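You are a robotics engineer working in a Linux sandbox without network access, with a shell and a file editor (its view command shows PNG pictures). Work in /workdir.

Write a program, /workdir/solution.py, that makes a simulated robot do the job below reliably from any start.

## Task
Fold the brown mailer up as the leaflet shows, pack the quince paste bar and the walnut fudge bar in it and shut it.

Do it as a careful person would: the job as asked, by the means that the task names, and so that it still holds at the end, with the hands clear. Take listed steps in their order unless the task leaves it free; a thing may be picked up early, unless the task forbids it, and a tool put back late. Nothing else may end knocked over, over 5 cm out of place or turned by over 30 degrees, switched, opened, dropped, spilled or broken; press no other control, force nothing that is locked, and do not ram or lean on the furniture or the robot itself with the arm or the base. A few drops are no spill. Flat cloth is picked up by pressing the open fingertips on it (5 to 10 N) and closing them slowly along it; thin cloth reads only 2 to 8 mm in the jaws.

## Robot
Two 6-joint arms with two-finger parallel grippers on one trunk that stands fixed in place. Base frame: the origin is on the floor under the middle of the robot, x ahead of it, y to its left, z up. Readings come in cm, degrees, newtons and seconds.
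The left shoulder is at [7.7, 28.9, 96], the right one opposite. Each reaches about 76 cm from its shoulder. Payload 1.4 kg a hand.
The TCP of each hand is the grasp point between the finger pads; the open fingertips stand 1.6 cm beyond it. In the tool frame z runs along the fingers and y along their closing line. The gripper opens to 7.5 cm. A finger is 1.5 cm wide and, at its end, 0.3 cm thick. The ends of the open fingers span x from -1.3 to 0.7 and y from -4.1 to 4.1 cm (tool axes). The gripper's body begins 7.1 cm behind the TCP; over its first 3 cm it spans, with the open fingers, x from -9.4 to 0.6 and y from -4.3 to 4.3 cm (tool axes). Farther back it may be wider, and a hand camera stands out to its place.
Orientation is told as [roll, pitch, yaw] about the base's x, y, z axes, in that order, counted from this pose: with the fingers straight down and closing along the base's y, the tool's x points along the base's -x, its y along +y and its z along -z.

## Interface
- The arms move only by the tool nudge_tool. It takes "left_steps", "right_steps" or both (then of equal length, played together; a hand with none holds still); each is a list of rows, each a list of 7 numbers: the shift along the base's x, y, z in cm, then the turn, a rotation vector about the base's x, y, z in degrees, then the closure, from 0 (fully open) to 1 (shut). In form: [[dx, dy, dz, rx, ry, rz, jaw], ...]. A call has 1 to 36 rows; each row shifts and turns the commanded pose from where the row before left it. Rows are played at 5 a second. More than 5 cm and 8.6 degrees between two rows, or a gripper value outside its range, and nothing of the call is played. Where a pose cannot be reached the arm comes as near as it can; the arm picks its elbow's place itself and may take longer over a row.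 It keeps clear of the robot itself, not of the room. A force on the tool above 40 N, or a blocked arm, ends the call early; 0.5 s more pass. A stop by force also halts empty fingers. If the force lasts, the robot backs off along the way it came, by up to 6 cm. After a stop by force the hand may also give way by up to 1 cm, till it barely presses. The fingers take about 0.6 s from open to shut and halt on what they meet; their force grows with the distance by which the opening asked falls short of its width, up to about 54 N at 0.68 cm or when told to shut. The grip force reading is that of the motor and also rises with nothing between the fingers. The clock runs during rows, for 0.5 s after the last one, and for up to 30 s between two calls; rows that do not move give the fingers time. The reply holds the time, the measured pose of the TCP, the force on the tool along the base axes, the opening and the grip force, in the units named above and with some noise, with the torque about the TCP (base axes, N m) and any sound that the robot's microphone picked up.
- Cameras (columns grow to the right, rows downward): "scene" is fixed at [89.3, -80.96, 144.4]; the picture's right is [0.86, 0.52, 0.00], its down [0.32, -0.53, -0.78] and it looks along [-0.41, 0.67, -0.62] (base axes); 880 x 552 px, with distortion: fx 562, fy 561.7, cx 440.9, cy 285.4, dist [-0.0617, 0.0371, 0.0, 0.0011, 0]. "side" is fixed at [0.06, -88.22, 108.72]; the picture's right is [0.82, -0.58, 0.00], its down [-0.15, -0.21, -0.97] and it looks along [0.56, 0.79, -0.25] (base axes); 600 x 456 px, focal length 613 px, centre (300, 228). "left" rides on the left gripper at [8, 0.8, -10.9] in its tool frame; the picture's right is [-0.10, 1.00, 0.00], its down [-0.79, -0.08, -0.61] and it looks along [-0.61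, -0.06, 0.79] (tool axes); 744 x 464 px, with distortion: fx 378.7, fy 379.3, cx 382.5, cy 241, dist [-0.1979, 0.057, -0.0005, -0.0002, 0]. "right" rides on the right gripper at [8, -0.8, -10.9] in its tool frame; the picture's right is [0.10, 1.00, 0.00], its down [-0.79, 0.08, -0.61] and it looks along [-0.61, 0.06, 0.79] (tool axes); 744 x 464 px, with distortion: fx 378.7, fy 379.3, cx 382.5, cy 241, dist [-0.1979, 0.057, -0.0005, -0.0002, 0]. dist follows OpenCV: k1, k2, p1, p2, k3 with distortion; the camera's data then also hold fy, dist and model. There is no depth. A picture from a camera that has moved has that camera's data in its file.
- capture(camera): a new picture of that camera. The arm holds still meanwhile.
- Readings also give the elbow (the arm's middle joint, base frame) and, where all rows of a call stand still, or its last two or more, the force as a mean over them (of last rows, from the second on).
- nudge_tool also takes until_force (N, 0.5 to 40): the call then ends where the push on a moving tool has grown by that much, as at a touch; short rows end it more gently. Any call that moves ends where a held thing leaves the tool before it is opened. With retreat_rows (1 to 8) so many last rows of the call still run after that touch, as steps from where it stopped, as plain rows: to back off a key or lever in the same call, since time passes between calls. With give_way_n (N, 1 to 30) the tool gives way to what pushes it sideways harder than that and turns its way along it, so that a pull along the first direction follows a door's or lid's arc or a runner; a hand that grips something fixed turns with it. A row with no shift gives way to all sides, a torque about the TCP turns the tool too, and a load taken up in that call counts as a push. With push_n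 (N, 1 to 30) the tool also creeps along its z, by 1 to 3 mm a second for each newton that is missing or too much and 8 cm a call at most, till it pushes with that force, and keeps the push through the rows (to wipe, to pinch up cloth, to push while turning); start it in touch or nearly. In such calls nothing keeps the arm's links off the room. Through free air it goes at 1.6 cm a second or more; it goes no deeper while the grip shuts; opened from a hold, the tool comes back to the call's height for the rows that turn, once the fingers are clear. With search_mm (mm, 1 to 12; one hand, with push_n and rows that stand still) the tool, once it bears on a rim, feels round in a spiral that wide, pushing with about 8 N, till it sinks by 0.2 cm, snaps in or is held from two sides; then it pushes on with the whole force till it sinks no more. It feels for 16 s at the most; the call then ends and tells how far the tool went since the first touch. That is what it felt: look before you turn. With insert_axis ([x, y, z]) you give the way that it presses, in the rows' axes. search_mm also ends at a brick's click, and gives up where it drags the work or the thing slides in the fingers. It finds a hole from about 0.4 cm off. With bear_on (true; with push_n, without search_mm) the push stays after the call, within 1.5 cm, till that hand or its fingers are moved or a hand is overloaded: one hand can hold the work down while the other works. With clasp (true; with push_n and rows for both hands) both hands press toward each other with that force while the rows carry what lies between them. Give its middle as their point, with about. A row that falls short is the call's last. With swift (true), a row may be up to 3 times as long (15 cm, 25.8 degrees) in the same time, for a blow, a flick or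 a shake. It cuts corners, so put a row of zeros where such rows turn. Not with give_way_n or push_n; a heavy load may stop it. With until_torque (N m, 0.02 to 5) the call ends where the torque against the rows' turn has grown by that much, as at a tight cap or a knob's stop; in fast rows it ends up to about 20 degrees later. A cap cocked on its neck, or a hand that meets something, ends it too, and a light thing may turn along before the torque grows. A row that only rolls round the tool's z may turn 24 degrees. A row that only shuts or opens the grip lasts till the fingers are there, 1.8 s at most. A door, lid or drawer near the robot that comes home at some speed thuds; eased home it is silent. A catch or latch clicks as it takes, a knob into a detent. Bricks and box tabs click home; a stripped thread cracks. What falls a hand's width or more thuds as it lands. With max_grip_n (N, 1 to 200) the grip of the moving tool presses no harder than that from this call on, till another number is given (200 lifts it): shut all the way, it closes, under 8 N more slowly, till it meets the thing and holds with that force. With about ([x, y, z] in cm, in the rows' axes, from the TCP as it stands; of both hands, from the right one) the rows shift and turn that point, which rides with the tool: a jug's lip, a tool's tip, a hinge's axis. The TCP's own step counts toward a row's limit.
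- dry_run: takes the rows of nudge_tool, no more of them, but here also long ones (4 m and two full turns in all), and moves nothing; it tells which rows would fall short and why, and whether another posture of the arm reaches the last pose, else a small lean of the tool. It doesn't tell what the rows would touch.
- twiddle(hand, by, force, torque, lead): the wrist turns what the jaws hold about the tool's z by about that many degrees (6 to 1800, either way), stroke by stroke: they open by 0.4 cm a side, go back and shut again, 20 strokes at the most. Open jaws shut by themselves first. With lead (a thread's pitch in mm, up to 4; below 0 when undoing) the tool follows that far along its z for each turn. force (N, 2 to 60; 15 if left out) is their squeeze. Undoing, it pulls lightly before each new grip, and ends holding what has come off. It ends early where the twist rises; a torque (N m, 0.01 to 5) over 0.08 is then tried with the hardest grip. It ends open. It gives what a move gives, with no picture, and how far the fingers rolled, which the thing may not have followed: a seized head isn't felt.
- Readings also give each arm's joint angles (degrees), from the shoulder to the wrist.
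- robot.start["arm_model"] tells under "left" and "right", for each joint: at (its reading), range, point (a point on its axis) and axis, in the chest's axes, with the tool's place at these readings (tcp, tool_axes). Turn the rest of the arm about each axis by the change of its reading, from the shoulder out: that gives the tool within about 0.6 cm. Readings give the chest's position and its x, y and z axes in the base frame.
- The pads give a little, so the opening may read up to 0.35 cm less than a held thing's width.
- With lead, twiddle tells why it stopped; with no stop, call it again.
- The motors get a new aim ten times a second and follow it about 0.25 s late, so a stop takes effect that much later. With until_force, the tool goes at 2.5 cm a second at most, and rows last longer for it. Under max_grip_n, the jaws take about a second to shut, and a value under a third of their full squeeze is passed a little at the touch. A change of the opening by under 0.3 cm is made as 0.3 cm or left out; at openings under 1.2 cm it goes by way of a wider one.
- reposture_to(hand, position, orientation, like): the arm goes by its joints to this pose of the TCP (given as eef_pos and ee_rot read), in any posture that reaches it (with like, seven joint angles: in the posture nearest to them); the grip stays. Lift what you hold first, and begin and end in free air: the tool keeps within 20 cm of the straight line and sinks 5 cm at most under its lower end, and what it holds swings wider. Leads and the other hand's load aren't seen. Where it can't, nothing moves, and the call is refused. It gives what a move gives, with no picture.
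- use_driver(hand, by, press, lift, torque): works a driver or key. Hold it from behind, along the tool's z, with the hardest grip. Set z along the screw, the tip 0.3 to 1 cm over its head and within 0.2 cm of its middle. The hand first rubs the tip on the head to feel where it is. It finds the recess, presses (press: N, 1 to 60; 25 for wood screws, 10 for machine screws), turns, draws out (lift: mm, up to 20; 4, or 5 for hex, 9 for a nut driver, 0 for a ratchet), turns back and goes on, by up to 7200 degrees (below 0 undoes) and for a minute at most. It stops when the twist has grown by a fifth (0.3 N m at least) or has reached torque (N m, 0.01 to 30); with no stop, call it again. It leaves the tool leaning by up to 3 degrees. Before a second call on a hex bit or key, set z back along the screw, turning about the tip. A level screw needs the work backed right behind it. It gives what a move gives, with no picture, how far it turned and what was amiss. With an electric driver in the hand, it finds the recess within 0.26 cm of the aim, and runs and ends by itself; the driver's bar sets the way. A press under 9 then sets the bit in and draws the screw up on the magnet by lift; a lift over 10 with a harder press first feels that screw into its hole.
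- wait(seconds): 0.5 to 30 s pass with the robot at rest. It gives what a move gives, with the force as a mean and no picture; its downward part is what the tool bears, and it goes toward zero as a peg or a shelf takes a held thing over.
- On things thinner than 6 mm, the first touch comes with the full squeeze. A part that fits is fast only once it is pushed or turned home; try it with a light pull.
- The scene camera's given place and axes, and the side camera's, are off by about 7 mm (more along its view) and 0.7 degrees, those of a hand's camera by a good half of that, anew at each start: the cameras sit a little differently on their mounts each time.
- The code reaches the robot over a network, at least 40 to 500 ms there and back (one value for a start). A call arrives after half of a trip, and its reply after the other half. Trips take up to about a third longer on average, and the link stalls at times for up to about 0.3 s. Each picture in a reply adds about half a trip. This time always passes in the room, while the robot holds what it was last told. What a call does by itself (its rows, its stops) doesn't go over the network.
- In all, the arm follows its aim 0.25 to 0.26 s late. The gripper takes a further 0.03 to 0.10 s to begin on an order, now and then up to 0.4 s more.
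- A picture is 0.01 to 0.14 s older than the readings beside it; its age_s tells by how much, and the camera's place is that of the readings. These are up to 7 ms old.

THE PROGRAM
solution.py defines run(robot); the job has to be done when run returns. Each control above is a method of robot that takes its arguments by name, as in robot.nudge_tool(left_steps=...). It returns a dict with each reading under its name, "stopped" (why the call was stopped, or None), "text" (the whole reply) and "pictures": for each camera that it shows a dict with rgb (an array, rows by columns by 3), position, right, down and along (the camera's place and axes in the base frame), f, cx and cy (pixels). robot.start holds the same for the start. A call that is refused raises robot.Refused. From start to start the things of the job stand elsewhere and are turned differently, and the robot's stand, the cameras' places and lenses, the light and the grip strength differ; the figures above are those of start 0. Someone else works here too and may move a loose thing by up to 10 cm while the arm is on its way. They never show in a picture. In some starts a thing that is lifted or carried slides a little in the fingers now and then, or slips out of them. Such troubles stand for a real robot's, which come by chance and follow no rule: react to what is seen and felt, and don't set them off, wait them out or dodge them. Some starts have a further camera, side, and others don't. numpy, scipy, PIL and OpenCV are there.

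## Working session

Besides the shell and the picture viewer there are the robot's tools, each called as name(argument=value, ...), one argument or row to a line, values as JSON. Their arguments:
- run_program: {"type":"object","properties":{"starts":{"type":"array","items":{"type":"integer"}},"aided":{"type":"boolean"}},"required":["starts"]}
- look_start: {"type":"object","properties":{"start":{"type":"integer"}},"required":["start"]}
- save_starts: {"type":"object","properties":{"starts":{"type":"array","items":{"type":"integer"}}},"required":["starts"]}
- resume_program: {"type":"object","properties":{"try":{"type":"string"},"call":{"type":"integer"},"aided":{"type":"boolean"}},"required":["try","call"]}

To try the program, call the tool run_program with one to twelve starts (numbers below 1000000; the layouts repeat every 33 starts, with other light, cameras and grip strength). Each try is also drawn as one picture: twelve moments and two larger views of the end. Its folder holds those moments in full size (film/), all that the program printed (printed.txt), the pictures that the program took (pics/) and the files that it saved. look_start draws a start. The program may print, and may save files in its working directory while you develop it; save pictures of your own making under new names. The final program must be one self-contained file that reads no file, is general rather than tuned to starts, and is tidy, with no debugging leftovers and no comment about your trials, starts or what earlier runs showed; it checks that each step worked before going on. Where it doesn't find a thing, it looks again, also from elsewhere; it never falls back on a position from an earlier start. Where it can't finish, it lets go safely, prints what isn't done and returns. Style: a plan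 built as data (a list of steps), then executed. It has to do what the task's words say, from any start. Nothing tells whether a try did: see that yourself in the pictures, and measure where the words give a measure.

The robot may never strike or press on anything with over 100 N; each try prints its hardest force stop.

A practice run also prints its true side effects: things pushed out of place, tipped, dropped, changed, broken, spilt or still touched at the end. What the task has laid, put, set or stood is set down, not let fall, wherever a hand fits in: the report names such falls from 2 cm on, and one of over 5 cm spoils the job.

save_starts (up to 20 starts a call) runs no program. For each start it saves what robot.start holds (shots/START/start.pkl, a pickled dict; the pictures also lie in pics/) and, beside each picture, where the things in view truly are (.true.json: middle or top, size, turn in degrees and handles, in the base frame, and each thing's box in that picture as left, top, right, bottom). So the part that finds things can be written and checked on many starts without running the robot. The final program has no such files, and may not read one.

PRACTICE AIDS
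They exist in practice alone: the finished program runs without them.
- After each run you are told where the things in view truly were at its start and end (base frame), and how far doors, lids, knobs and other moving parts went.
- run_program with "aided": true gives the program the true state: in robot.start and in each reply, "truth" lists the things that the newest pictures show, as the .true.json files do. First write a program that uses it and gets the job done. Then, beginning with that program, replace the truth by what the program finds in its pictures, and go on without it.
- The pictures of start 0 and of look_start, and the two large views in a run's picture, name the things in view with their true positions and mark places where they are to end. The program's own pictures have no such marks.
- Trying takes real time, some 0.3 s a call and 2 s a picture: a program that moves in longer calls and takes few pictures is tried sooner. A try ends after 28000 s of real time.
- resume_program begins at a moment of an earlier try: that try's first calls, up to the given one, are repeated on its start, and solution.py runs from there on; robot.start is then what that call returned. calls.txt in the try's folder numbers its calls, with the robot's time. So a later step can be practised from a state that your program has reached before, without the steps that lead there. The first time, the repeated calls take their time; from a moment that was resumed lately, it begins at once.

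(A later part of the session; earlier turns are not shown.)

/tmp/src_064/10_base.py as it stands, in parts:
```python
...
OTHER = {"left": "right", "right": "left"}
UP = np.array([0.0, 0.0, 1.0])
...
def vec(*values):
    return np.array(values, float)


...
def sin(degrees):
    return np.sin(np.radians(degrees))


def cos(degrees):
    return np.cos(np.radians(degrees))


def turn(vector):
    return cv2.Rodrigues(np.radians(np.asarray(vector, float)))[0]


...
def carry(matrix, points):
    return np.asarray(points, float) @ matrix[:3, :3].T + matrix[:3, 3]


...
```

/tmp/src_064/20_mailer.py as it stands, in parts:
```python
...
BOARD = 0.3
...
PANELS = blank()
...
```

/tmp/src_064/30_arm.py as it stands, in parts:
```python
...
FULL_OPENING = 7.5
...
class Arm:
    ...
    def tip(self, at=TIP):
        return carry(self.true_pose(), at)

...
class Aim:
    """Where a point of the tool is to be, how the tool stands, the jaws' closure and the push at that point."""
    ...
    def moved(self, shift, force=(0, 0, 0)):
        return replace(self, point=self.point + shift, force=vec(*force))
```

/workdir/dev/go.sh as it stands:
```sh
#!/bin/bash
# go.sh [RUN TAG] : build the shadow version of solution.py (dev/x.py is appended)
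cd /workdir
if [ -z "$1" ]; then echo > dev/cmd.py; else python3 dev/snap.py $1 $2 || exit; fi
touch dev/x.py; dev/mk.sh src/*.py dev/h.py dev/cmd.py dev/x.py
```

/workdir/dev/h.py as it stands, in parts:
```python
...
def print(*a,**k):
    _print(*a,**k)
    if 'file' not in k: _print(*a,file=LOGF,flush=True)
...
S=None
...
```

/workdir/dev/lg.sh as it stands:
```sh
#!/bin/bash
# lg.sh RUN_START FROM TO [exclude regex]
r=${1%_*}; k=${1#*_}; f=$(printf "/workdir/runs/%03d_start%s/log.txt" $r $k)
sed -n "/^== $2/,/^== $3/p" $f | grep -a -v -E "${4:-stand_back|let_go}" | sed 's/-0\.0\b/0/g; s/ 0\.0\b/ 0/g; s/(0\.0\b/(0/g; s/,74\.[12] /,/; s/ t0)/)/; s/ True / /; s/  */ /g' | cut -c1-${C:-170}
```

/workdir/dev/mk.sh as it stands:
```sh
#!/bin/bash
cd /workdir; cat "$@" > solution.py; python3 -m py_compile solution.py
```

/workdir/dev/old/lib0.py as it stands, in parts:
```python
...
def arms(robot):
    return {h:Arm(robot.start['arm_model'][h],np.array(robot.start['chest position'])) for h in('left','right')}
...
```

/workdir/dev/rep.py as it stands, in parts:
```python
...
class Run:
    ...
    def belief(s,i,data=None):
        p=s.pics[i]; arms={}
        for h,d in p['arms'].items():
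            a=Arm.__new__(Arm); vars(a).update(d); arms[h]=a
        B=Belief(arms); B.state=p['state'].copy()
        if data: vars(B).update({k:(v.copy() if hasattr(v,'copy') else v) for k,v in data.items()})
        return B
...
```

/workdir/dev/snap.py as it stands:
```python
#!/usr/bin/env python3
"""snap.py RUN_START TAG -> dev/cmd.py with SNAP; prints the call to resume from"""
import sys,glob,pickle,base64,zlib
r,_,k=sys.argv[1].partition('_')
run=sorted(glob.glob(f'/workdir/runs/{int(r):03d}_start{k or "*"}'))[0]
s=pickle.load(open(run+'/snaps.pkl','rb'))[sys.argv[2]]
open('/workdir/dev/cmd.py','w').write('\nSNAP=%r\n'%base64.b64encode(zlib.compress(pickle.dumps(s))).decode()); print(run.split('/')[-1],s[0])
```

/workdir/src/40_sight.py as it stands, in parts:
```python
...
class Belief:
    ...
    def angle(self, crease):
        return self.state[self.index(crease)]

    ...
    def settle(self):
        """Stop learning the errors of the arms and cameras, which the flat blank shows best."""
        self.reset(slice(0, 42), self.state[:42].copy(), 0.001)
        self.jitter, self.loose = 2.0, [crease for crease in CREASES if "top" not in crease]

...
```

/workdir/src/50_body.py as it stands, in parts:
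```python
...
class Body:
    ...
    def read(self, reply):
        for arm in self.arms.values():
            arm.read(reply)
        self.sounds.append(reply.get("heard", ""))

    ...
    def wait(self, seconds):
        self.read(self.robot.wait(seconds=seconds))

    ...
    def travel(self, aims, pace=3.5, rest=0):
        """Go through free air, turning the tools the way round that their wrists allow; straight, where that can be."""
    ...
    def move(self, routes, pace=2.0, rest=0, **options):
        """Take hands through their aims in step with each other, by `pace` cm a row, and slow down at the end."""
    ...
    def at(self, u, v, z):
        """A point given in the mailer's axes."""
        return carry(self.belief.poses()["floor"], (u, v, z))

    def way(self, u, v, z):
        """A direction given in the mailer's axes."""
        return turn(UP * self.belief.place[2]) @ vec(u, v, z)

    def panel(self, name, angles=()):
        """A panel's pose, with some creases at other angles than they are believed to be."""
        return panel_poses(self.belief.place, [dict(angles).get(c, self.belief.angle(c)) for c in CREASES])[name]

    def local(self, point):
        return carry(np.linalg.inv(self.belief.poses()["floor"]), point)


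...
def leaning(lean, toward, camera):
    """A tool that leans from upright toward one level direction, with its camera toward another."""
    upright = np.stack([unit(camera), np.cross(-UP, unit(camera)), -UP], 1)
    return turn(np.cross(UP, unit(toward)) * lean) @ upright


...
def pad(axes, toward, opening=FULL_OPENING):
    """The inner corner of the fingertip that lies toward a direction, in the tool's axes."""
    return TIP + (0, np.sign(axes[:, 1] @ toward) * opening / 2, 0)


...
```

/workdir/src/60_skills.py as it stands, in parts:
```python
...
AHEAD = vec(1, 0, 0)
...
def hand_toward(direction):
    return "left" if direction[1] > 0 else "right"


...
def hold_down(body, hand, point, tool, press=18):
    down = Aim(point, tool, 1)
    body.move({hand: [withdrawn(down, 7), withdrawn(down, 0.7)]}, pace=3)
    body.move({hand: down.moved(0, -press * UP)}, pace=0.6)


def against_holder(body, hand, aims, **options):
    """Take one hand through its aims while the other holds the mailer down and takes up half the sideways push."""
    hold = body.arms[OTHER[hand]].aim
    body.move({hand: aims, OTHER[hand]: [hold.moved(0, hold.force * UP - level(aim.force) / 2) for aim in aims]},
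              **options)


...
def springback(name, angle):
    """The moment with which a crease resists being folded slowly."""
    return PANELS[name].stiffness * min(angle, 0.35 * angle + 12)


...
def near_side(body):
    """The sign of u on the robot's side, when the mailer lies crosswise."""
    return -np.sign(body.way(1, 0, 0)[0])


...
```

```bash
cd /workdir && tail -42 runs/068_start1/log.txt | cut -c1-200 | head -24
```

```text
  104 attempt l(3.1 -13.3 3.2) 
  105 attempt l(3.2 -13.0 0.8) 
  106 attempt l(3.1 -11.8 0.1)F(1 -10 1) r(2.8 1.1 0.8)e(-0.2 0.1 0.5)F(3 7 23) 
  107 attempt l(3.1 -11.9 0.1)F(1 -10 1) r(2.8 1.1 0.9)e(-0.2 0.1 0.6)F(-0 6 23) 
  108 attempt l(3.1 -11.9 0.1)F(0 -9 -1) r(2.8 1.1 0.9)e(-0.2 0.1 0.6)F(-1 6 22) 
  109 attempt l(3.1 -11.9 0.4)F(1 -8 -2) r(2.8 1.1 0.9)e(-0.2 0.1 0.6)F(2 7 23) fwall=3
  110 attempt l(3.1 -11.8 0.6)F(0 -9 -2) r(2.8 1.1 0.9)e(-0.2 0.1 0.6)F(1 7 22) fwall=5
  111 attempt l(3.1 -11.8 0.8)F(0 -9 -2) r(2.8 1.1 0.9)e(-0.2 0.1 0.6)F(-0 8 22) fwall=6
  112 attempt l(3.1 -11.8 1.0)F(-1 -9 -1) r(2.8 1.1 0.9)e(-0.2 0.1 0.6)F(2 7 23) fwall=8
  113 attempt l(3.1 -11.8 1.1)F(-1 -8 -3) r(2.8 1.1 0.9)e(-0.2 0.1 0.6)F(0 8 22) 
  114 attempt l(2.5 -7.6 2.0)e(-0.5 4.1 0.8) r(2.8 1.1 0.9)e(-0.2 0.1 0.6)F(1 8 24) fwall=0
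  115 attempt l(2.8 -13.3 4.0) r(2.8 1.1 0.9)e(-0.2 0.1 0.6)F(-0 3 22) 
R 8 lean 15 yaw -12 0.0/-0.03/u0.11/v-0.07 0.1/-0.04/u0.11/v-0.08 3.0/-0.06/u0.12/v-0.10 4.7/-0.03/u0.12/v-0.07 6.2/-0.05/u0.11/v-0.08 7.8/-0.02/u0.12/v-0.09 8.8/0.00/u0.11/v-0.08 SLIP F [-1.1 -8.5 -2
  116 attempt l(3.0 -13.3 3.2) 
  117 attempt l(3.1 -13.1 0.8) 
  118 attempt l(3.0 -11.7 0.1)F(-2 -12 1) r(2.8 1.1 0.9)e(-0.2 0.1 0.6)F(-0 8 22) 
  119 attempt l(3.0 -11.7 0.1)F(1 -12 2) r(2.8 1.1 0.8)e(-0.2 0.1 0.5)F(-1 7 23) 
  120 attempt l(3.0 -11.7 0.2)F(1 -11 0) r(2.8 1.1 0.8)e(-0.2 0.1 0.5)F(-0 8 23) 
  121 attempt l(3.0 -11.7 0.3)F(0 -12 -1) r(2.8 1.1 0.8)e(-0.2 0.1 0.5)F(-1 8 23) fwall=2
  122 attempt l(3.0 -11.7 0.3)F(0 -12 -2) r(2.8 1.1 0.8)e(-0.2 0.1 0.5)F(-0 8 22) 
  123 attempt l(3.0 -11.7 0.3)e(0.0 0.0 -0.7)F(1 -13 -1) r(2.8 1.1 0.8)e(-0.2 0.1 0.5)F(-0 7 23) 
  124 attempt l(3.1 -11.7 0.3)e(0.1 -0.0 -0.9)F(-1 -10 -2) r(2.8 1.1 0.8)e(-0.2 0.1 0.5)F(-0 8 22) 
  EXTRA 125 nudge_tool {'stopped in row 3 (left hand)': 'the arm was blocked (hand on something outside); the commanded pose is now the measured one'} stopped in row 3 (left hand): the arm was blocked
  125 attempt l(3.1 -9.4 0.5) r(3.2 1.3 0.8) 
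```

```bash
cd /workdir && cat > dev/x.py <<'E'
def attempt(b,hand,u,path,lean=12,side=1,opening=3.4,pace=.15):
    name='front wall'; arm=b.arms[hand]; panel=PANELS[name]; out=b.way(*panel.out); edge=vec(u,-11.78,.1)
    camera=np.cross(out,UP)*-np.sign(out[1]); low=-camera*side
    def aim(now,dip,yaw,push):
        place=b.panel(name,{name:now}); tool=turn(np.cross(low,out)*yaw)@turn(np.cross(UP,low)*dip)@leaning(lean,out,camera)
        force=UP*(1+2*springback(name,min(now,13))/panel.reach)-push*panel.out
        return Aim(carry(place,edge),tool,1-opening/7.5,place[:3,:3]@force,pad(tool,out,opening)+(.7*side,0,0))
    touch=aim(*path[0]).moved(0); push=path[0][3]
    b.travel({hand:touch.moved(1.5*out+3*UP)})
    b.move({hand:touch.moved(1.2*out+.7*UP)},pace=3)
    against_holder(b,hand,[touch.moved(1.2*out,-2*UP),touch.moved(0,-2*UP-5*out),touch.moved(0,-2*UP-push*out)],pace=.5)
    start=(touch.point-arm.tip(touch.at))@out; seq=[]; lift=0
    for step in path:
        goal=aim(*step); against_holder(b,hand,[goal.moved(lift*UP,goal.force)],pace=pace)
        p=b.local(arm.tip(goal.at))
        seq.append('%s %.1f/%.2f/u%.2f/v%.2f'%(step[:3],S.angle(name),p[2]-.15-6.13*sin(S.angle(name)),p[0]-u,p[1]+5.65+6.13*cos(S.angle(name))))
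        if (goal.point-arm.tip(goal.at))@out>start+2: seq.append('SLIP'); break
        lift = np.clip(lift + 0.5 * (goal.point - arm.tip(goal.at))[2], -1, 1.2)
    here=replace(arm.aim,point=arm.tip(touch.at))
    against_holder(b,hand,[here.moved(.5*out),here.moved(2*out+1*UP),here.moved(5.5*out+2*UP)],pace=1.5)
    print('side',side,'\n '.join(seq),'rest %.1f'%S.angle(name))
def EXP(b):
    b.belief.settle()
    back,u=b.way(0,1,0),3*near_side(b); hand,tool=hand_toward(-back),leaning(25,back,-AHEAD)
    b.travel({OTHER[hand]:Aim(b.at(u,5,10),tool,1)}); hold_down(b,OTHER[hand],b.at(u,1,BOARD),tool)
    path=[(0,0,10,9),(3,5,10,9),(5,12,10,9),(6.5,19,10,9),(7,25,8,9),(7,25,-2,9),(7,25,-12,8),(7,25,-20,6),(10,25,-20,5),(13,25,-20,5)]
    attempt(b,hand,u,path,side=-1)
    attempt(b,hand,u,path+[(18,25,-20,5),(25,25,-20,5),(33,25,-20,4),(40,25,-20,4)],side=1)
E
dev/go.sh 65_1 4.1
```

```text
065_start1 71
```

resume_program(
  try="065_start1",
  call=71,
  aided=true,
)

```text
start 1: the program ran to its end; ended at 166 s after 21 calls; force stops 0; side effects: sweets box is still touched; picture: runs/069_start1/film.png
truly, at the start (base frame, cm): brown mailer middle [38.7, -9.2, 74.1], turned -118.0 degrees; quince paste bar middle [45.6, 25.8, 74.9], turned -127.0 degrees; brown mailer inside top [39.0, -9.4, 74.3], turned -118.0 degrees; walnut fudge bar middle [46.0, -40.2, 74.8], turned -36.0 degrees; brown mailer right inner wall middle [29.8, -26.1, 74.1], turned to 0.0 degrees (shut 90.0, open 0.0); brown mailer right wall top middle [31.3, -23.2, 74.1], turned to 0.0 degrees (shut 90.0, open 0.0); brown mailer right back ear middle [40.9, -23.4, 74.1], turned to 0.0 degrees (shut 90.0, open 0.0); brown mailer right outer wall middle [32.9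, -20.2, 74.1], turned to -0.0 degrees (shut 90.0, open 0.0); brown mailer right lid wing middle [49.1, -26.5, 74.1], turned to 0.0 degrees (shut 90.0, open 0.0); brown mailer right front ear middle [25.7, -15.4, 74.1], turned to -0.0 degrees (shut 90.0, open 0.0); brown mailer left front ear middle [36.5, 5.0, 74.1], turned to -0.0 degrees (shut 90.0, open 0.0); brown mailer back wall middle [46.4, -13.3, 74.1], turned to -0.0 degrees (shut 90.0, open 0.0); brown mailer front wall middle [31.0, -5.2, 74.1], turned to -0.0 degrees (shut 90.0, open 0.0); brown mailer lid middle [53.9, -17.3, 74.1], turned to 0.0 degrees (shut 90.0, open 0.0); brown mailer left outer wall middle [44.5, 1.8, 74.1], turned to -0.0 degrees (shut 90.0, open 0.0); brown mailer left wall top middle [46.1, 4.8, 74.1], turned to 0.0 degrees (shut 90.0, open 0.0)
truly, at the end (base frame, cm): brown mailer middle [38.2, 8.1, 74.1], turned -177.0 degrees; quince paste bar middle [42.2, 41.5, 74.9], turned 180.0 degrees; brown mailer inside top [38.2, 7.7, 74.3], turned -177.0 degrees; walnut fudge bar middle [42.7, -41.5, 74.8], turned 1.0 degrees; brown mailer front wall middle [37.8, 16.8, 74.2], turned to 0.3 degrees (shut 90.0, open 0.0); brown mailer back wall middle [38.6, -0.6, 74.1], turned to 0.0 degrees (shut 90.0, open 0.0); brown mailer right outer wall middle [25.8, 7.6, 74.2], turned to 0.0 degrees (shut 90.0, open 0.0); brown mailer right back ear middle [27.1, -0.9, 74.2], turned to 0.0 degrees (shut 90.0, open 0.0); brown mailer right front ear middle [26.3, 16.2, 74.2], turned to 0.0 degrees (shut 90.0, open 0.0); brown mailer right wall top middle [22.4, 7.4, 74.2], turned to -0.0 degrees (shut 90.0, open 0.0); brown mailer left front ear middle [49.3, 17.2, 74.2], turned to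 0.1 degrees (shut 90.0, open 0.0); brown mailer left outer wall middle [50.6, 8.7, 74.2], turned to 0.3 degrees (shut 90.0, open 0.0); brown mailer lid middle [39.0, -9.1, 74.1], turned to -0.0 degrees (shut 90.0, open 0.0); brown mailer left back ear middle [50.1, 0.1, 74.2], turned to 0.0 degrees (shut 90.0, open 0.0); brown mailer right inner wall middle [19.1, 7.3, 74.2], turned to 0.0 degrees (shut 90.0, open 0.0); brown mailer right lid wing middle [28.6, -9.6, 74.2], turned to 0.0 degrees (shut 90.0, open 0.0)
truly, parts that move: brown mailer right inner wall turns from 90 (shut) to 0 (open) degrees: 0 at the start, 0 to 0 on the way, 0 at the end; brown mailer right wall top turns from 90 (shut) to 0 (open) degrees: 0 at the start, 0 to 0 on the way, -0 at the end; brown mailer right back ear turns from 90 (shut) to 0 (open) degrees: 0 at the start, 0 to 0 on the way, 0 at the end; brown mailer right outer wall turns from 90 (shut) to 0 (open) degrees: -0 at the start, -0 to -0 on the way, 0 at the end; brown mailer right lid wing turns from 90 (shut) to 0 (open) degrees: 0 at the start, 0 to 0 on the way, 0 at the end; brown mailer right front ear turns from 90 (shut) to 0 (open) degrees: -0 at the start, -0 to -0 on the way, 0 at the end; brown mailer left front ear turns from 90 (shut) to 0 (open) degrees: -0 at the start, -0 to 0.1 on the way, 0.1 at the end; brown mailer back wall turns from 90 (shut) to 0 (open) degrees: -0 at the start, -0 to -0 on the way, 0 at the end
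side -1 (0, 0, 10) 0.3/-0.03/u0.01/v0.16
 (3, 5, 10) 2.5/-0.03/u-0.04/v0.15
 (5, 12, 10) 5.0/-0.03/u-0.07/v0.15
 (6.5, 19, 10) 0.0/2.59/u-1.56/v4.71
 SLIP rest 0.0
side 1 (0, 0, 10) 0.3/-0.03/u-0.02/v0.19
 (3, 5, 10) 4.2/-0.02/u-0.04/v0.14
 (5, 12, 10) 0.3/1.47/u-0.03/v3.45
 SLIP rest 0.3
END  call 92 t166 cpu0 pics 3 M(38.2,8.1,74.1 y-177 t0) err(-0.0 0.3 -0.4) 
tries
```

```bash
cd /workdir && python3 - <<'E'
s=open('dev/x.py').read()
s=s.replace("goal=aim(*step); against_holder(b,hand,[goal.moved(lift*UP,goal.force)],pace=pace)",
 "goal=aim(*step); n=int(1+abs(np.subtract(step,prev)).max()/rate); against_holder(b,hand,[(lambda g:g.moved(lift*UP,g.force))(aim(*q)) for q in np.linspace(prev,step,n+1)[1:]],pace=pace); prev=step")
s=s.replace("seq=[]; lift=0","seq=[]; lift=0; prev=path[0]").replace("pace=.15):","pace=.15,rate=1):")
s=s.replace("path=[(0,0,10,9),(3,5,10,9),(5,12,10,9),(6.5,19,10,9),(7,25,8,9)","path=[(0,0,10,9),(3,0,10,9),(5,4,10,9),(5.5,8,10,9),(6,12,10,9),(6.5,16,10,9),(6.5,20,10,9),(7,25,8,9)")
open('dev/x.py','w').write(s)
E
dev/go.sh 65_1 4.1
```

```text
065_start1 71
```

resume_program(
  try="065_start1",
  call=71,
  aided=true,
)

```text
start 1: the program ran to its end; ended at 175 s after 24 calls; force stops 0; side effects: sweets box is still touched; picture: runs/070_start1/film.png
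truly, at the start (base frame, cm): brown mailer middle [38.7, -9.2, 74.1], turned -118.0 degrees; quince paste bar middle [45.6, 25.8, 74.9], turned -127.0 degrees; brown mailer inside top [39.0, -9.4, 74.3], turned -118.0 degrees; walnut fudge bar middle [46.0, -40.2, 74.8], turned -36.0 degrees; brown mailer right inner wall middle [29.8, -26.1, 74.1], turned to 0.0 degrees (shut 90.0, open 0.0); brown mailer right wall top middle [31.3, -23.2, 74.1], turned to 0.0 degrees (shut 90.0, open 0.0); brown mailer right back ear middle [40.9, -23.4, 74.1], turned to 0.0 degrees (shut 90.0, open 0.0); brown mailer right outer wall middle [32.9, -20.2, 74.1], turned to -0.0 degrees (shut 90.0, open 0.0); brown mailer right lid wing middle [49.1, -26.5, 74.1], turned to 0.0 degrees (shut 90.0, open 0.0); brown mailer right front ear middle [25.7, -15.4, 74.1], turned to -0.0 degrees (shut 90.0, open 0.0); brown mailer left front ear middle [36.5, 5.0, 74.1], turned to -0.0 degrees (shut 90.0, open 0.0); brown mailer back wall middle [46.4, -13.3, 74.1], turned to -0.0 degrees (shut 90.0, open 0.0); brown mailer front wall middle [31.0, -5.2, 74.1], turned to -0.0 degrees (shut 90.0, open 0.0); brown mailer lid middle [53.9, -17.3, 74.1], turned to 0.0 degrees (shut 90.0, open 0.0); brown mailer left outer wall middle [44.5, 1.8, 74.1], turned to -0.0 degrees (shut 90.0, open 0.0); brown mailer left wall top middle [46.1, 4.8, 74.1], turned to 0.0 degrees (shut 90.0, open 0.0)
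truly, at the end (base frame, cm): brown mailer middle [38.2, 8.1, 74.1], turned -177.0 degrees; quince paste bar middle [42.2, 41.5, 74.9], turned 180.0 degrees; brown mailer inside top [38.2, 7.7, 74.3], turned -177.0 degrees; walnut fudge bar middle [42.7, -41.5, 74.8], turned 1.0 degrees; brown mailer front wall middle [37.8, 16.8, 74.2], turned to 0.2 degrees (shut 90.0, open 0.0); brown mailer back wall middle [38.6, -0.6, 74.1], turned to 0.0 degrees (shut 90.0, open 0.0); brown mailer right outer wall middle [25.8, 7.6, 74.1], turned to 0.0 degrees (shut 90.0, open 0.0); brown mailer right back ear middle [27.1, -0.9, 74.2], turned to 0.0 degrees (shut 90.0, open 0.0); brown mailer right front ear middle [26.3, 16.2, 74.2], turned to 0.0 degrees (shut 90.0, open 0.0); brown mailer right wall top middle [22.4, 7.4, 74.1], turned to -0.0 degrees (shut 90.0, open 0.0); brown mailer left front ear middle [49.3, 17.2, 74.2], turned to 0.1 degrees (shut 90.0, open 0.0); brown mailer left outer wall middle [50.6, 8.7, 74.2], turned to 0.3 degrees (shut 90.0, open 0.0); brown mailer lid middle [39.0, -9.1, 74.1], turned to -0.0 degrees (shut 90.0, open 0.0); brown mailer left back ear middle [50.1, 0.1, 74.2], turned to 0.0 degrees (shut 90.0, open 0.0); brown mailer right inner wall middle [19.1, 7.3, 74.2], turned to 0.0 degrees (shut 90.0, open 0.0); brown mailer right lid wing middle [28.6, -9.6, 74.2], turned to 0.0 degrees (shut 90.0, open 0.0)
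truly, parts that move: brown mailer right inner wall turns from 90 (shut) to 0 (open) degrees: 0 at the start, 0 to 0 on the way, 0 at the end; brown mailer right wall top turns from 90 (shut) to 0 (open) degrees: 0 at the start, 0 to 0 on the way, -0 at the end; brown mailer right back ear turns from 90 (shut) to 0 (open) degrees: 0 at the start, 0 to 0 on the way, 0 at the end; brown mailer right outer wall turns from 90 (shut) to 0 (open) degrees: -0 at the start, -0 to -0 on the way, 0 at the end; brown mailer right lid wing turns from 90 (shut) to 0 (open) degrees: 0 at the start, 0 to 0 on the way, 0 at the end; brown mailer right front ear turns from 90 (shut) to 0 (open) degrees: -0 at the start, -0 to -0 on the way, 0 at the end; brown mailer left front ear turns from 90 (shut) to 0 (open) degrees: -0 at the start, -0 to 0.1 on the way, 0.1 at the end; brown mailer back wall turns from 90 (shut) to 0 (open) degrees: -0 at the start, -0 to -0 on the way, 0 at the end
side -1 (0, 0, 10) 0.0/-0.04/u-0.06/v0.16
 (3, 0, 10) 2.1/-0.05/u-0.07/v0.13
 (5, 4, 10) 4.8/-0.03/u-0.09/v0.15
 (5.5, 8, 10) 5.9/-0.04/u-0.07/v0.15
 (6, 12, 10) 0.1/2.03/u-1.17/v4.63
 SLIP rest 0.1
side 1 (0, 0, 10) 0.2/-0.03/u0.00/v0.16
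 (3, 0, 10) 2.0/-0.03/u0.00/v0.17
 (5, 4, 10) 6.0/0.00/u-0.01/v0.11
 (5.5, 8, 10) 6.0/0.02/u-0.01/v0.13
 (6, 12, 10) 0.2/1.96/u-0.46/v4.32
 SLIP rest 0.2
END  call 95 t175 cpu0 pics 3 M(38.2,8.1,74.1 y-177 t0) err(-0.0 0.3 -0.4) 
tries
```

```bash
cd /workdir && cat > dev/x.py <<'E'
def attempt(b,hand,u,path,lean=12,side=1,opening=3.4,pace=.15,rate=1.5):
    name='front wall'; arm=b.arms[hand]; panel=PANELS[name]; out=b.way(*panel.out); edge=vec(u,-11.78,.1)
    camera=np.cross(out,UP)*-np.sign(out[1]); low=-camera*side
    def aim(now,dip,yaw,push):
        place=b.panel(name,{name:now}); tool=turn(np.cross(low,out)*yaw)@turn(np.cross(UP,low)*dip)@leaning(lean,out,camera)
        force=UP*np.interp(now,(0,2,13),(-2,1,3.3))-push*panel.out
        return Aim(carry(place,edge)+1.3*sin(dip)*UP,tool,1-opening/7.5,place[:3,:3]@force,pad(tool,out,opening)+(.7*side,0,0))
    touch=aim(*path[0]).moved(0); push=path[0][3]
    b.travel({hand:touch.moved(1.5*out+3*UP)})
    b.move({hand:touch.moved(1.2*out+.7*UP)},pace=3)
    against_holder(b,hand,[touch.moved(1.2*out,-2*UP),touch.moved(0,-2*UP-5*out),touch.moved(0,-2*UP-push*out)],pace=.5)
    start=(touch.point-arm.tip(touch.at))@out; seq=[]; lift=0; prev=path[0]
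    for step in path:
        goal=aim(*step); n=int(1+abs(np.subtract(step,prev)).max()/rate); against_holder(b,hand,[(lambda g:g.moved(lift*UP,g.force))(aim(*q)) for q in np.linspace(prev,step,n+1)[1:]],pace=pace); prev=step
        p=b.local(arm.tip(goal.at))
        seq.append('%s %.1f z%.2f/%.2f/u%.2f/v%.2f'%(step[:3],S.angle(name),p[2],p[2]-.15-6.13*sin(S.angle(name)),p[0]-u,p[1]+5.65+6.13*cos(S.angle(name))))
        if (goal.point-arm.tip(goal.at))@out>start+2: seq.append('SLIP'); break
        if step[0]: lift = np.clip(lift + 0.5 * (goal.point - arm.tip(goal.at))[2], -1, 1.2)
    here=replace(arm.aim,point=arm.tip(touch.at))
    against_holder(b,hand,[here.moved(.5*out),here.moved(2*out+1*UP),here.moved(5.5*out+2*UP)],pace=1.5)
    print('side',side,'\n '.join(seq),'rest %.1f'%S.angle(name))
def EXP(b):
    b.belief.settle()
    back,u=b.way(0,1,0),3*near_side(b); hand,tool=hand_toward(-back),leaning(25,back,-AHEAD)
    b.travel({OTHER[hand]:Aim(b.at(u,5,10),tool,1)}); hold_down(b,OTHER[hand],b.at(u,1,BOARD),tool)
    path=[(0,0,12,8),(0,6,12,8),(0,12,12,8),(0,18,12,8),(0,23,10,8),(0,23,0,8),(0,23,-10,8),(0,23,-20,7),(3,23,-20,6),(8,23,-20,6)]
    attempt(b,hand,u,path,side=-1)
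    attempt(b,hand,u,path+[(14,23,-20,5),(22,23,-20,5),(30,23,-20,4),(36,23,-20,4)],side=1)
E
dev/go.sh 65_1 4.1
```

```text
065_start1 71
```

resume_program(
  try="065_start1",
  call=71,
  aided=true,
)

```text
start 1: the program ran to its end; ended at 203 s after 37 calls; force stops 0; side effects: sweets box is still touched; picture: runs/071_start1/film.png
truly, at the start (base frame, cm): brown mailer middle [38.7, -9.2, 74.1], turned -118.0 degrees; quince paste bar middle [45.6, 25.8, 74.9], turned -127.0 degrees; brown mailer inside top [39.0, -9.4, 74.3], turned -118.0 degrees; walnut fudge bar middle [46.0, -40.2, 74.8], turned -36.0 degrees; brown mailer right inner wall middle [29.8, -26.1, 74.1], turned to 0.0 degrees (shut 90.0, open 0.0); brown mailer right wall top middle [31.3, -23.2, 74.1], turned to 0.0 degrees (shut 90.0, open 0.0); brown mailer right back ear middle [40.9, -23.4, 74.1], turned to 0.0 degrees (shut 90.0, open 0.0); brown mailer right outer wall middle [32.9, -20.2, 74.1], turned to -0.0 degrees (shut 90.0, open 0.0); brown mailer right lid wing middle [49.1, -26.5, 74.1], turned to 0.0 degrees (shut 90.0, open 0.0); brown mailer right front ear middle [25.7, -15.4, 74.1], turned to -0.0 degrees (shut 90.0, open 0.0); brown mailer left front ear middle [36.5, 5.0, 74.1], turned to -0.0 degrees (shut 90.0, open 0.0); brown mailer back wall middle [46.4, -13.3, 74.1], turned to -0.0 degrees (shut 90.0, open 0.0); brown mailer front wall middle [31.0, -5.2, 74.1], turned to -0.0 degrees (shut 90.0, open 0.0); brown mailer lid middle [53.9, -17.3, 74.1], turned to 0.0 degrees (shut 90.0, open 0.0); brown mailer left outer wall middle [44.5, 1.8, 74.1], turned to -0.0 degrees (shut 90.0, open 0.0); brown mailer left wall top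 middle [46.1, 4.8, 74.1], turned to 0.0 degrees (shut 90.0, open 0.0)
truly, at the end (base frame, cm): brown mailer middle [38.2, 8.1, 74.1], turned -177.0 degrees; quince paste bar middle [42.2, 41.5, 74.9], turned 180.0 degrees; brown mailer inside top [38.2, 7.7, 74.3], turned -177.0 degrees; walnut fudge bar middle [42.7, -41.5, 74.8], turned 1.0 degrees; brown mailer back wall middle [38.6, -0.6, 74.1], turned to 0.0 degrees (shut 90.0, open 0.0); brown mailer front wall middle [37.8, 16.8, 74.4], turned to 4.5 degrees (shut 90.0, open 0.0); brown mailer right outer wall middle [25.8, 7.6, 74.2], turned to 0.0 degrees (shut 90.0, open 0.0); brown mailer right back ear middle [27.1, -1.0, 74.2], turned to 0.0 degrees (shut 90.0, open 0.0); brown mailer right front ear middle [26.3, 16.2, 74.4], turned to 0.0 degrees (shut 90.0, open 0.0); brown mailer right wall top middle [22.4, 7.4, 74.2], turned to -0.0 degrees (shut 90.0, open 0.0); brown mailer left outer wall middle [50.6, 8.7, 74.2], turned to 0.3 degrees (shut 90.0, open 0.0); brown mailer left back ear middle [50.1, 0.1, 74.2], turned to 0.0 degrees (shut 90.0, open 0.0); brown mailer lid middle [39.0, -9.1, 74.1], turned to -0.0 degrees (shut 90.0, open 0.0); brown mailer left front ear middle [49.3, 17.2, 74.4], turned to 0.1 degrees (shut 90.0, open 0.0); brown mailer right inner wall middle [19.1, 7.3, 74.1], turned to 0.0 degrees (shut 90.0, open 0.0); brown mailer right lid wing middle [28.6, -9.6, 74.2], turned to 0.0 degrees (shut 90.0, open 0.0)
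truly, parts that move: brown mailer right inner wall turns from 90 (shut) to 0 (open) degrees: 0 at the start, 0 to 0 on the way, 0 at the end; brown mailer right wall top turns from 90 (shut) to 0 (open) degrees: 0 at the start, 0 to 0 on the way, -0 at the end; brown mailer right back ear turns from 90 (shut) to 0 (open) degrees: 0 at the start, 0 to 0 on the way, 0 at the end; brown mailer right outer wall turns from 90 (shut) to 0 (open) degrees: -0 at the start, -0 to -0 on the way, 0 at the end; brown mailer right lid wing turns from 90 (shut) to 0 (open) degrees: 0 at the start, 0 to 0 on the way, 0 at the end; brown mailer right front ear turns from 90 (shut) to 0 (open) degrees: -0 at the start, -0 to -0 on the way, 0 at the end; brown mailer left front ear turns from 90 (shut) to 0 (open) degrees: -0 at the start, -0 to 0.1 on the way, 0.1 at the end; brown mailer back wall turns from 90 (shut) to 0 (open) degrees: -0 at the start, -0 to -0 on the way, 0 at the end
side -1 (0, 0, 12) -0.0 z0.12/-0.03/u-0.09/v0.09
 (0, 6, 12) 1.3 z0.24/-0.05/u-0.14/v0.08
 (0, 12, 12) 2.6 z0.38/-0.05/u-0.13/v0.09
 (0, 18, 12) 3.9 z0.51/-0.06/u-0.14/v0.07
 (0, 23, 10) 5.0 z0.64/-0.05/u-0.15/v0.12
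 (0, 23, 0) 4.8 z0.61/-0.05/u-0.15/v0.07
 (0, 23, -10) 4.8 z0.63/-0.03/u-0.13/v-0.03
 (0, 23, -20) 5.5 z0.70/-0.04/u-0.07/v-0.28
 (3, 23, -20) 7.2 z0.85/-0.07/u-0.05/v-0.33
 (8, 23, -20) 12.7 z1.39/-0.11/u-0.05/v-0.35 rest 0.5
side 1 (0, 0, 12) 0.3 z0.11/-0.07/u0.09/v0.09
 (0, 6, 12) 1.5 z0.26/-0.05/u0.09/v0.06
 (0, 12, 12) 2.8 z0.42/-0.03/u0.10/v0.06
 (0, 18, 12) 4.1 z0.58/-0.00/u0.13/v0.07
 (0, 23, 10) 5.1 z0.76/0.06/u0.17/v0.04
 (0, 23, 0) 5.1 z0.79/0.10/u0.15/v0.03
 (0, 23, -10) 5.0 z0.81/0.13/u0.16/v-0.07
 (0, 23, -20) 5.0 z0.83/0.15/u0.13/v-0.42
 (3, 23, -20) 5.0 z0.85/0.17/u0.19/v-0.48
 (8, 23, -20) 9.7 z1.33/0.15/u0.18/v-0.49
 (14, 23, -20) 12.7 z2.06/0.57/u0.02/v-0.46
 (22, 23, -20) 17.7 z2.60/0.59/u0.04/v-0.46
 (30, 23, -20) 4.5 z4.32/3.69/u0.27/v3.42
 SLIP rest 4.5
END  call 108 t203 cpu0 pics 3 M(38.2,8.1,74.1 y-177 t0) err(-0.0 0.3 -0.4) fwall=-0/4
tries
```

```bash
cd /workdir && cat > dev/x.py <<'E'
def pry2(body, hand, creases, edge, angle, push=8, opening=3.4):
    name, arm = creases[-1], body.arms[hand]
    panel, out = PANELS[name], body.way(*PANELS[name].out)
    camera = np.cross(out, UP) * -np.sign(out[1])

    def tool_for(lean, dip, yaw):
        return turn(np.cross(camera, out) * yaw) @ leaning(lean, out, camera) @ leaning(0, out, camera).T @ leaning(dip, camera, camera)

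    def rocking(lean, dip, yaw, push):
        tool = tool_for(lean, dip, yaw)
        corner = pad(tool, out, opening) - (0.7, 0, 0)
        height = 1.3 * abs(tool[2, 0]) + 0.3 * abs(tool[2, 1])
        return Aim(body.at(*edge, height), tool, 1 - opening / FULL_OPENING, -2 * UP - push * out, corner)

    def lifting(now):
        place, tool = body.panel(name, dict.fromkeys(creases, now / len(creases))), tool_for(45, 0, 0)
        force = (0.5 + 2 * springback(name, min(now / len(creases), 13)) / panel.reach) * (UP - out)
        return Aim(carry(place, (*edge, 0)), tool, 1 - opening / FULL_OPENING, force, pad(tool, out, opening) - (0, 0, 1.3))

    def show(t):
        p=body.local(arm.tip(pad(tool_for(10,0,0),out,opening)))
        print(t,' '.join('%.1f'%S.angle(c) for c in creases),'tip %.2f %.2f %.2f'%tuple(p),'F',arm.force)
    touch = rocking(10, 0, 14, 0)
    body.travel({hand: touch.moved(1.5 * out + 7 * UP)})
    body.move({hand: touch.moved(1.2 * out + 0.7 * UP)}, pace=3)
    against_holder(body, hand, [touch.moved(1.2 * out, -2 * UP), rocking(10, 0, 14, 5), rocking(10, 0, 14, push)], pace=0.5); show('touch')
    against_holder(body, hand, [rocking(10, dip, 14, push) for dip in np.linspace(0, 24, 13)]); show('dip')
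    against_holder(body, hand, [rocking(*step) for step in np.linspace((10, 24, 14, push), (28, 24, 4, push), 8)]); show('lean1')
    against_holder(body, hand, [rocking(*step) for step in np.linspace((28, 24, 4, push), (45, 18, 0, 4), 7)]); show('lean2')
    for now in np.linspace(11, angle, 5):
        against_holder(body, hand, [lifting(now)], pace=0.3); show('lift %.0f'%now)
    body.wait(2)
    here = replace(arm.aim, point=arm.tip(arm.aim.at))
    against_holder(body, hand, [lifting(angle/2).moved(0), lifting(angle/2).moved(3 * out), lifting(angle/2).moved(6 * out + 5 * UP)], pace=1.5); show('rest')
def EXP(b):
    b.belief.settle()
    back,u=b.way(0,1,0),3*near_side(b); hand,tool=hand_toward(-back),leaning(25,back,-AHEAD)
    b.travel({OTHER[hand]:Aim(b.at(u,5,10),tool,1)}); hold_down(b,OTHER[hand],b.at(u,1,BOARD),tool)
    pry2(b,hand,['front wall'],(u,-11.78),40)
E
dev/go.sh 65_1 4.1; for k in 3 13; do echo "#### $k"; C=150 dev/lg.sh 65_$k "11.1" "11.2" "stand_back|let_go|straighten|hold_"; done
```

```text
065_start1 71
#### 3
== 11.1 fold and lock the left side wall call 531 t1081 M(40.8,0.4,y-90) err(0.9 0.2 -0.5) Lfear=88/84 Lbear=86/82 Rtop=89/93 Rin=90/86
 535 pry l(-23.8 0 7.0) 
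 536 pry l(-23.5 -0.1 0.7) 
 537 pry l(-21.9 0 0.2)F(-9 -2 5) r(1.9 -0.5 0.8)e(-0.1 -0.2 0.5)F(6 -2 22) 
 538 pry l(-21.9 0 0.1)F(-8 -1 1) r(1.9 -0.5 0.8)e(-0.1 -0.2 0.5)F(5 -2 24) 
 539 pry l(-21.9 0 0.7)F(-9 0 -2) r(1.9 -0.5 0.8)e(-0.1 -0.2 0.5)F(5 -2 24) Lout=3
 540 pry l(-21.8 0 1.6)F(-8 1 -1) r(1.9 -0.5 0.8)e(-0.1 -0.2 0.5)F(6 -2 23) Ltop=5 Lin=5
 541 pry l(-21.5 0 2.4)F(-8 0 0) r(1.9 -0.5 0.8)e(-0.1 -0.2 0.5)F(6 -1 22) Lout=-0 Ltop=11 Lin=11
 542 pry l(-21.2 0 3.1)F(-8 1 1) r(1.9 -0.5 0.8)e(-0.1 -0.2 0.5)F(6 -2 23) Ltop=15 Lin=15
 543 pry l(-20.8 0 3.8)F(-7 -1 2) r(1.9 -0.5 0.8)e(-0.1 -0.2 0.5)F(6 -2 23) Lin=22
 544 pry l(-18.8 0 4.4)e(1.6 0 -0.2) r(1.9 -0.5 0.8)e(-0.1 -0.2 0.5)F(4 -1 23) Ltop=17 Lin=46
 545 pry l(-23.7 -0.2 10.2)e(-0.4 -0.2 -0.2) r(2.0 -0.4 0.8)e(0 -0.1 0.5)F(2 -1 24) Ltop=5 Lin=23
 look#33 548 slr 355/384 err(0.8 0.3 -0.5) Ltop=10/5 Lin=18/23 Rtop=90/93 Rin=90/86 | 
 549 roll_flap l(-25.8 -1.3 6.1)e(-0.3 -0.3 -0.3) 
 550 roll_flap l(-21.2 -1.0 0.4) 
 551 roll_flap l(-19.5 -1.6 3.9)e(0.1 -0.6 -0.2) Lout=8 Ltop=8 Lin=28
 552 roll_flap l(-16.9 -1.1 7.5) Lout=26 Ltop=13 Lin=37
 553 roll_flap l(-13.0 -0.8 9.5) Lout=49 Lin=39
 554 roll_flap l(-9.6 -0.9 9.6)e(0.3 0.1 0.5) Lfear=87 Lbear=87 Lout=70 Ltop=15 Lin=42
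 555 roll_flap l(-7.6 -0.9 8.1) Lout=75 Ltop=18 Lin=72
 556 roll_flap l(-7.8 -0.9 6.5)e(-0.8 0.1 -0.6) Lout=72 Lin=101
 557 roll_flap l(-7.0 -1.2 5.9) fwall=90 Lfear=107 Lout=80 Ltop=8 Lin=111
 558 roll_flap l(-6.7 -1.2 5.9)F(-3 -1 4) fwall=91 Lfear=114 Lbear=89 Lout=84
 559 ease_off r(4.3 -5.5 11.3)e(0.3 -0.3 -0.4) Ltop=5 Lin=115 M(40.9,-0.1,y-90)
 560 leave_floor r(18.3 -5.1 11.6) Lfear=111
 561 roll_flap l(-5.5 -1.0 4.6)e(1.0 0 0.1) Lfear=89 Lout=87 Ltop=14 Lin=125 M(41.0,-0.6,y-91)
 562 roll_flap l(-5.5 -0.8 3.4)e(1.0 0.2 0.3) Lout=90 Lin=134
 563 roll_flap l(-6.3 -0.9 1.8) Lin=138 M(40.9,0.4,y-92)
 564 close_wall l(-7.8 -0.9 1.5) 
 565 close_wall l(-9.0 -1.1 1.2)w0.85 g28 Ltop=58 Lin=122
 567 stroke_wall l(-9.0 -1.4 2.6)e(-0.2 -0.4 -0.3) Ltop=48 Lin=123 M(40.5,0.9,75.2 y-90 t10)
 569 stroke_wall l(-9.7 -2.7 1.3)e(-0.7 -1.7 -1.6)F(2 1 7)w0.90 g8 bwall=89 Ltop=60 Lin=120 M(39.4,1.1,y-91)
 570 stroke_wall l(-9.9 -3.0 1.2)w0.90 g8 M(39.2,1.4,y-90)
 572 stroke_wall l(-9.0 -1.3 2.7) Ltop=51 M(40.3,0.7,75.2 y-93 t9)
 574 stroke_wall l(-9.6 -2.4 1.3)e(-0.6 -1.4 -1.6)F(1 1 8)w0.89 g10 Ltop=60 M(39.9,1.0,y-90)
 575 stroke_wall l(-9.5 -2.5 1.2)w0.90 g11 
 577 stroke_wall l(-8.9 -1.2 2.7) Ltop=51 M(40.7,0.7,75.2 y-93 t7)
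 579 stroke_wall l(-9.5 -2.3 1.2)e(-0.5 -1.3 -1.7)F(1 0 8)w0.88 g19 Ltop=60 M(40.1,0.9,y-90)
 580 stroke_wall l(-9.4 -2.4 1.1)w0.88 g18 
 582 stroke_wall l(-9.2 -1.5 2.4)e(-0.4 -0.5 -0.5) Ltop=52 M(40.7,0.9,75.0 y-92 t6)
 584 stroke_wall l(-9.7 -2.3 1.2)e(-0.7 -1.3 -1.7)F(2 -0 7)w0.87 g22 Ltop=59 M(40.2,1.0,y-91)
 585 stroke_wall l(-9.5 -2.5 1.2)w0.87 g23 
 587 stroke_wall l(-8.9 -1.5 2.6)e(-0.1 -0.5 -0.3) Ltop=52 M(40.9,0.8,75.0 y-92 t5)
 589 stroke_wall l(-9.6 -2.4 1.2)e(-0.6 -1.4 -1.7)F(1 0 8)w0.88 g18 Ltop=60 M(40.4,1.0,y-91)
 590 stroke_wall l(-9.5 -2.5 1.2)w0.88 g18 
 591 stroke_wall l(-9.2 -1.3 2.5) Lbear=87 Lout=60 Ltop=32 Lin=81 M(40.7,0.9,y-92)
 592 stroke_wall l(-9.3 -5.3 11.5) Lfear=88 Lout=52 M(40.5,0.6,y-90)
 look#34 596 slr 746/843 err(0.9 0.1 -1.0) Lbear=82/86 Ltop=71/32 Lin=106/81 Rtop=90/93 Rin=90/86 | 
 look#35 600 slr 741/848 err(1.0 0.2 -1.0) Lbear=82/86 Ltop=68/32 Lin=106/81 Rtop=90/93 Rin=90/86 | 
== 11.2 fold and lock the left side wall call 600 t1216 M(40.5,0.6,y-90) err(1.0 0.2 -1.0) Lbear=82/86 Ltop=68/32 Lin=106/81 Rtop=90/93 Rin=90/86
#### 13
== 11.1 fold and lock the left side wall call 385 t804 M(41.2,1.3,y-89) err(0.3 0.2 0.5) Rtop=89/93 Rin=90/86
 389 pry l(-24.0 0.2 7.0)e(-0.5 0.2 -0.1) 
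 390 pry l(-23.6 -0.3 0.6) 
 391 pry l(-21.9 -0.3 0.1)F(-9 -1 5) r(1.5 -0.6 0.8)e(-0.5 -0.3 0.5)F(3 -3 23) 
 392 pry l(-21.9 -0.3 0.1)F(-8 -2 -0) r(1.5 -0.6 0.8)e(-0.5 -0.3 0.5)F(4 -2 23) 
 393 pry l(-21.9 -0.3 0.8)F(-8 0 0) r(1.5 -0.6 0.8)e(-0.5 -0.3 0.5)F(5 -3 23) Lout=3
 394 pry l(-21.8 -0.3 1.7)F(-8 1 -0) r(1.5 -0.6 0.8)e(-0.5 -0.3 0.5)F(6 -3 23) Ltop=5 Lin=5
 395 pry l(-21.5 -0.3 2.5)F(-8 1 1) r(1.5 -0.6 0.8)e(-0.5 -0.3 0.5)F(5 -3 23) Lout=-0 Ltop=12 Lin=12
 396 pry l(-21.1 -0.3 3.2)F(-8 1 2) r(1.5 -0.6 0.8)e(-0.5 -0.3 0.5)F(4 -2 23) Ltop=15 Lin=15
 397 pry l(-20.7 -0.3 3.8)F(-8 -0 4) r(1.5 -0.6 0.8)e(-0.5 -0.3 0.5)F(4 -2 22) Lin=23
 398 pry l(-18.6 -0.2 4.6)e(1.7 -0.2 0.1)F(-5 -2 2) r(1.5 -0.6 0.8)e(-0.5 -0.3 0.5)F(4 -2 23) Ltop=13 Lin=52
 399 pry l(-23.7 -0.5 10.4)e(-0.6 -0.3 -0.2) r(1.6 -0.5 0.8)e(-0.4 -0.2 0.5)F(2 -2 23) Ltop=1 Lin=26
 look#26 402 slr 381/387 err(0.3 0.5 0.4) Ltop=10/1 Lin=16/26 Rtop=89/93 Rin=90/86 | 
 403 roll_flap l(-25.9 -1.5 6.1)e(-0.4 -0.5 -0.3) 
 404 roll_flap l(-20.8 -1.3 0.2) 
 405 roll_flap l(-19.5 -1.7 3.8)e(0 -0.7 -0.2) Lout=8 Ltop=4 Lin=31
 406 roll_flap l(-16.9 -1.1 7.8) Lout=26 Ltop=8 Lin=40
 407 roll_flap l(-13.0 -0.7 9.4) Lout=48 Ltop=10 Lin=46
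 408 roll_flap l(-9.5 -1.0 9.7)e(0.4 0 0.5) Lfear=87 Lbear=87 Lout=68 Ltop=12 Lin=51
 409 roll_flap l(-8.0 -1.0 7.7) Ltop=13 Lin=87
 410 roll_flap l(-7.9 -1.0 6.5)e(-0.9 0 -0.6)F(-3 -0 4) Lfear=93 Lin=105
 411 roll_flap l(-6.8 -1.4 6.0)e(0.1 -0.4 -0.4) Lfear=89 Lbear=89 Lout=83 Ltop=7 Lin=112
 412 roll_flap l(-6.3 -1.4 5.7)e(0.4 -0.4 0) Lout=90 Ltop=9 Lin=116
 413 ease_off r(3.3 -5.6 11.2)e(-0.2 -0.3 -0.4) 
 414 leave_floor r(17.4 -5.5 11.5) 
 415 roll_flap l(-5.5 -1.4 4.6)e(0.9 -0.4 0.1) Lout=88 Lin=130 M(41.3,0.4,y-89)
 416 roll_flap l(-5.6 -0.8 3.4)e(0.8 0.2 0.3) Lout=90 Lin=138
 417 roll_flap l(-5.9 -0.5 2.5)e(0.5 0.5 0.8) Ltop=11 Lin=140 M(41.4,0.9,y-90)
 418 close_wall l(-7.3 -0.6 2.2)e(0.7 0.4 0.9) Ltop=12
 419 close_wall l(-8.4 -0.4 2.0)e(0.6 0.6 0.7)w0.85 g38 Ltop=57 Lin=122 M(41.4,0.7,74.5 y-90 t2)
 421 stroke_wall l(-9.1 -1.4 2.8)e(-0.3 -0.4 -0.1) Ltop=46 Lin=125 M(40.8,1.4,74.7 y-89 t3)
 423 stroke_wall l(-9.6 -2.5 1.9)e(-0.6 -1.5 -1.0)F(1 1 8)w0.85 g22 Ltop=59 Lin=120 M(39.6,1.4,y-89)
 424 stroke_wall l(-9.6 -2.5 1.9)e(-0.6 -1.5 -1.0)F(0 1 13)w0.85 g22 
 425 stroke_wall l(-9.5 -2.5 1.9)e(-0.5 -1.5 -1.0)F(1 -0 16)w0.85 g22 
 426 stroke_wall l(-9.6 -2.6 1.8)e(-0.6 -1.6 -1.1)F(1 1 20)w0.85 g22 
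 427 stroke_wall l(-9.6 -2.7 1.8)w0.85 g22 
 429 stroke_wall l(-9.3 -1.3 2.7)e(-0.5 -0.3 -0.2) Ltop=52 Lin=119 M(40.4,1.3,74.8 y-91 t5)
 431 stroke_wall l(-9.4 -2.1 1.7)e(-0.4 -1.1 -1.2)F(1 2 10)w0.88 g7 Ltop=60 M(40.1,1.2,y-89)
 432 stroke_wall l(-9.4 -2.3 1.4)e(-0.4 -1.3 -1.5)F(1 1 11)w0.88 g8 
 433 stroke_wall l(-9.4 -2.3 1.3)w0.88 g8 
 435 stroke_wall l(-9.0 -1.3 2.6) Ltop=52 M(40.7,1.1,75.1 y-90 t8)
 437 stroke_wall l(-9.3 -2.3 1.3)e(-0.3 -1.3 -1.6)F(2 2 8)w0.88 g14 Ltop=60 M(40.1,1.2,y-89)
 438 stroke_wall l(-9.3 -2.4 1.3)w0.88 g14 
 440 stroke_wall l(-9.1 -1.4 2.5)e(-0.4 -0.4 -0.4) Ltop=52 M(40.7,1.1,75.0 y-90 t7)
 442 stroke_wall l(-9.5 -2.2 1.4)e(-0.5 -1.2 -1.5)w0.85 g24 Ltop=60 M(40.3,1.2,y-90)
 443 stroke_wall l(-9.5 -2.3 1.4)w0.85 g24 M(40.4,1.3,74.5 y-90 t2)
 445 stroke_wall l(-9.2 -1.5 2.8)e(-0.4 -0.5 -0.1) Ltop=52 M(40.9,1.2,75.1 y-90 t9)
 447 stroke_wall l(-9.4 -2.3 1.5)e(-0.4 -1.3 -1.4)F(2 -0 7)w0.85 g25 Ltop=60 M(40.6,1.1,y-90)
 448 stroke_wall l(-9.4 -2.4 1.6)w0.85 g25 M(40.7,1.2,74.5 y-89 t2)
 449 stroke_wall l(-9.4 -1.3 2.3)e(-0.4 -0.3 -0.2) Lfear=87 Lbear=87 Lout=60 Ltop=33 Lin=82 M(40.9,1.3,y-91)
 450 stroke_wall l(-9.2 -5.2 11.5) Lout=52 M(40.6,1.0,y-89)
 look#27 454 slr 763/775 err(0.3 0.1 0.5) Lbear=81/86 Ltop=72/33 Lin=40/82 Rtop=89/93 Rin=90/86 | 
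 look#28 458 slr 756/767 err(0.3 0.1 0.5) Lbear=81/86 Ltop=69/33 Lin=43/82 Rtop=89/93 Rin=90/86 | 
== 11.2 fold and lock the left side wall call 458 t954 M(40.6,1.0,y-89) err(0.3 0.1 0.5) Lbear=81/86 Ltop=69/33 Lin=43/82 Rtop=89/93 Rin=90/86
```

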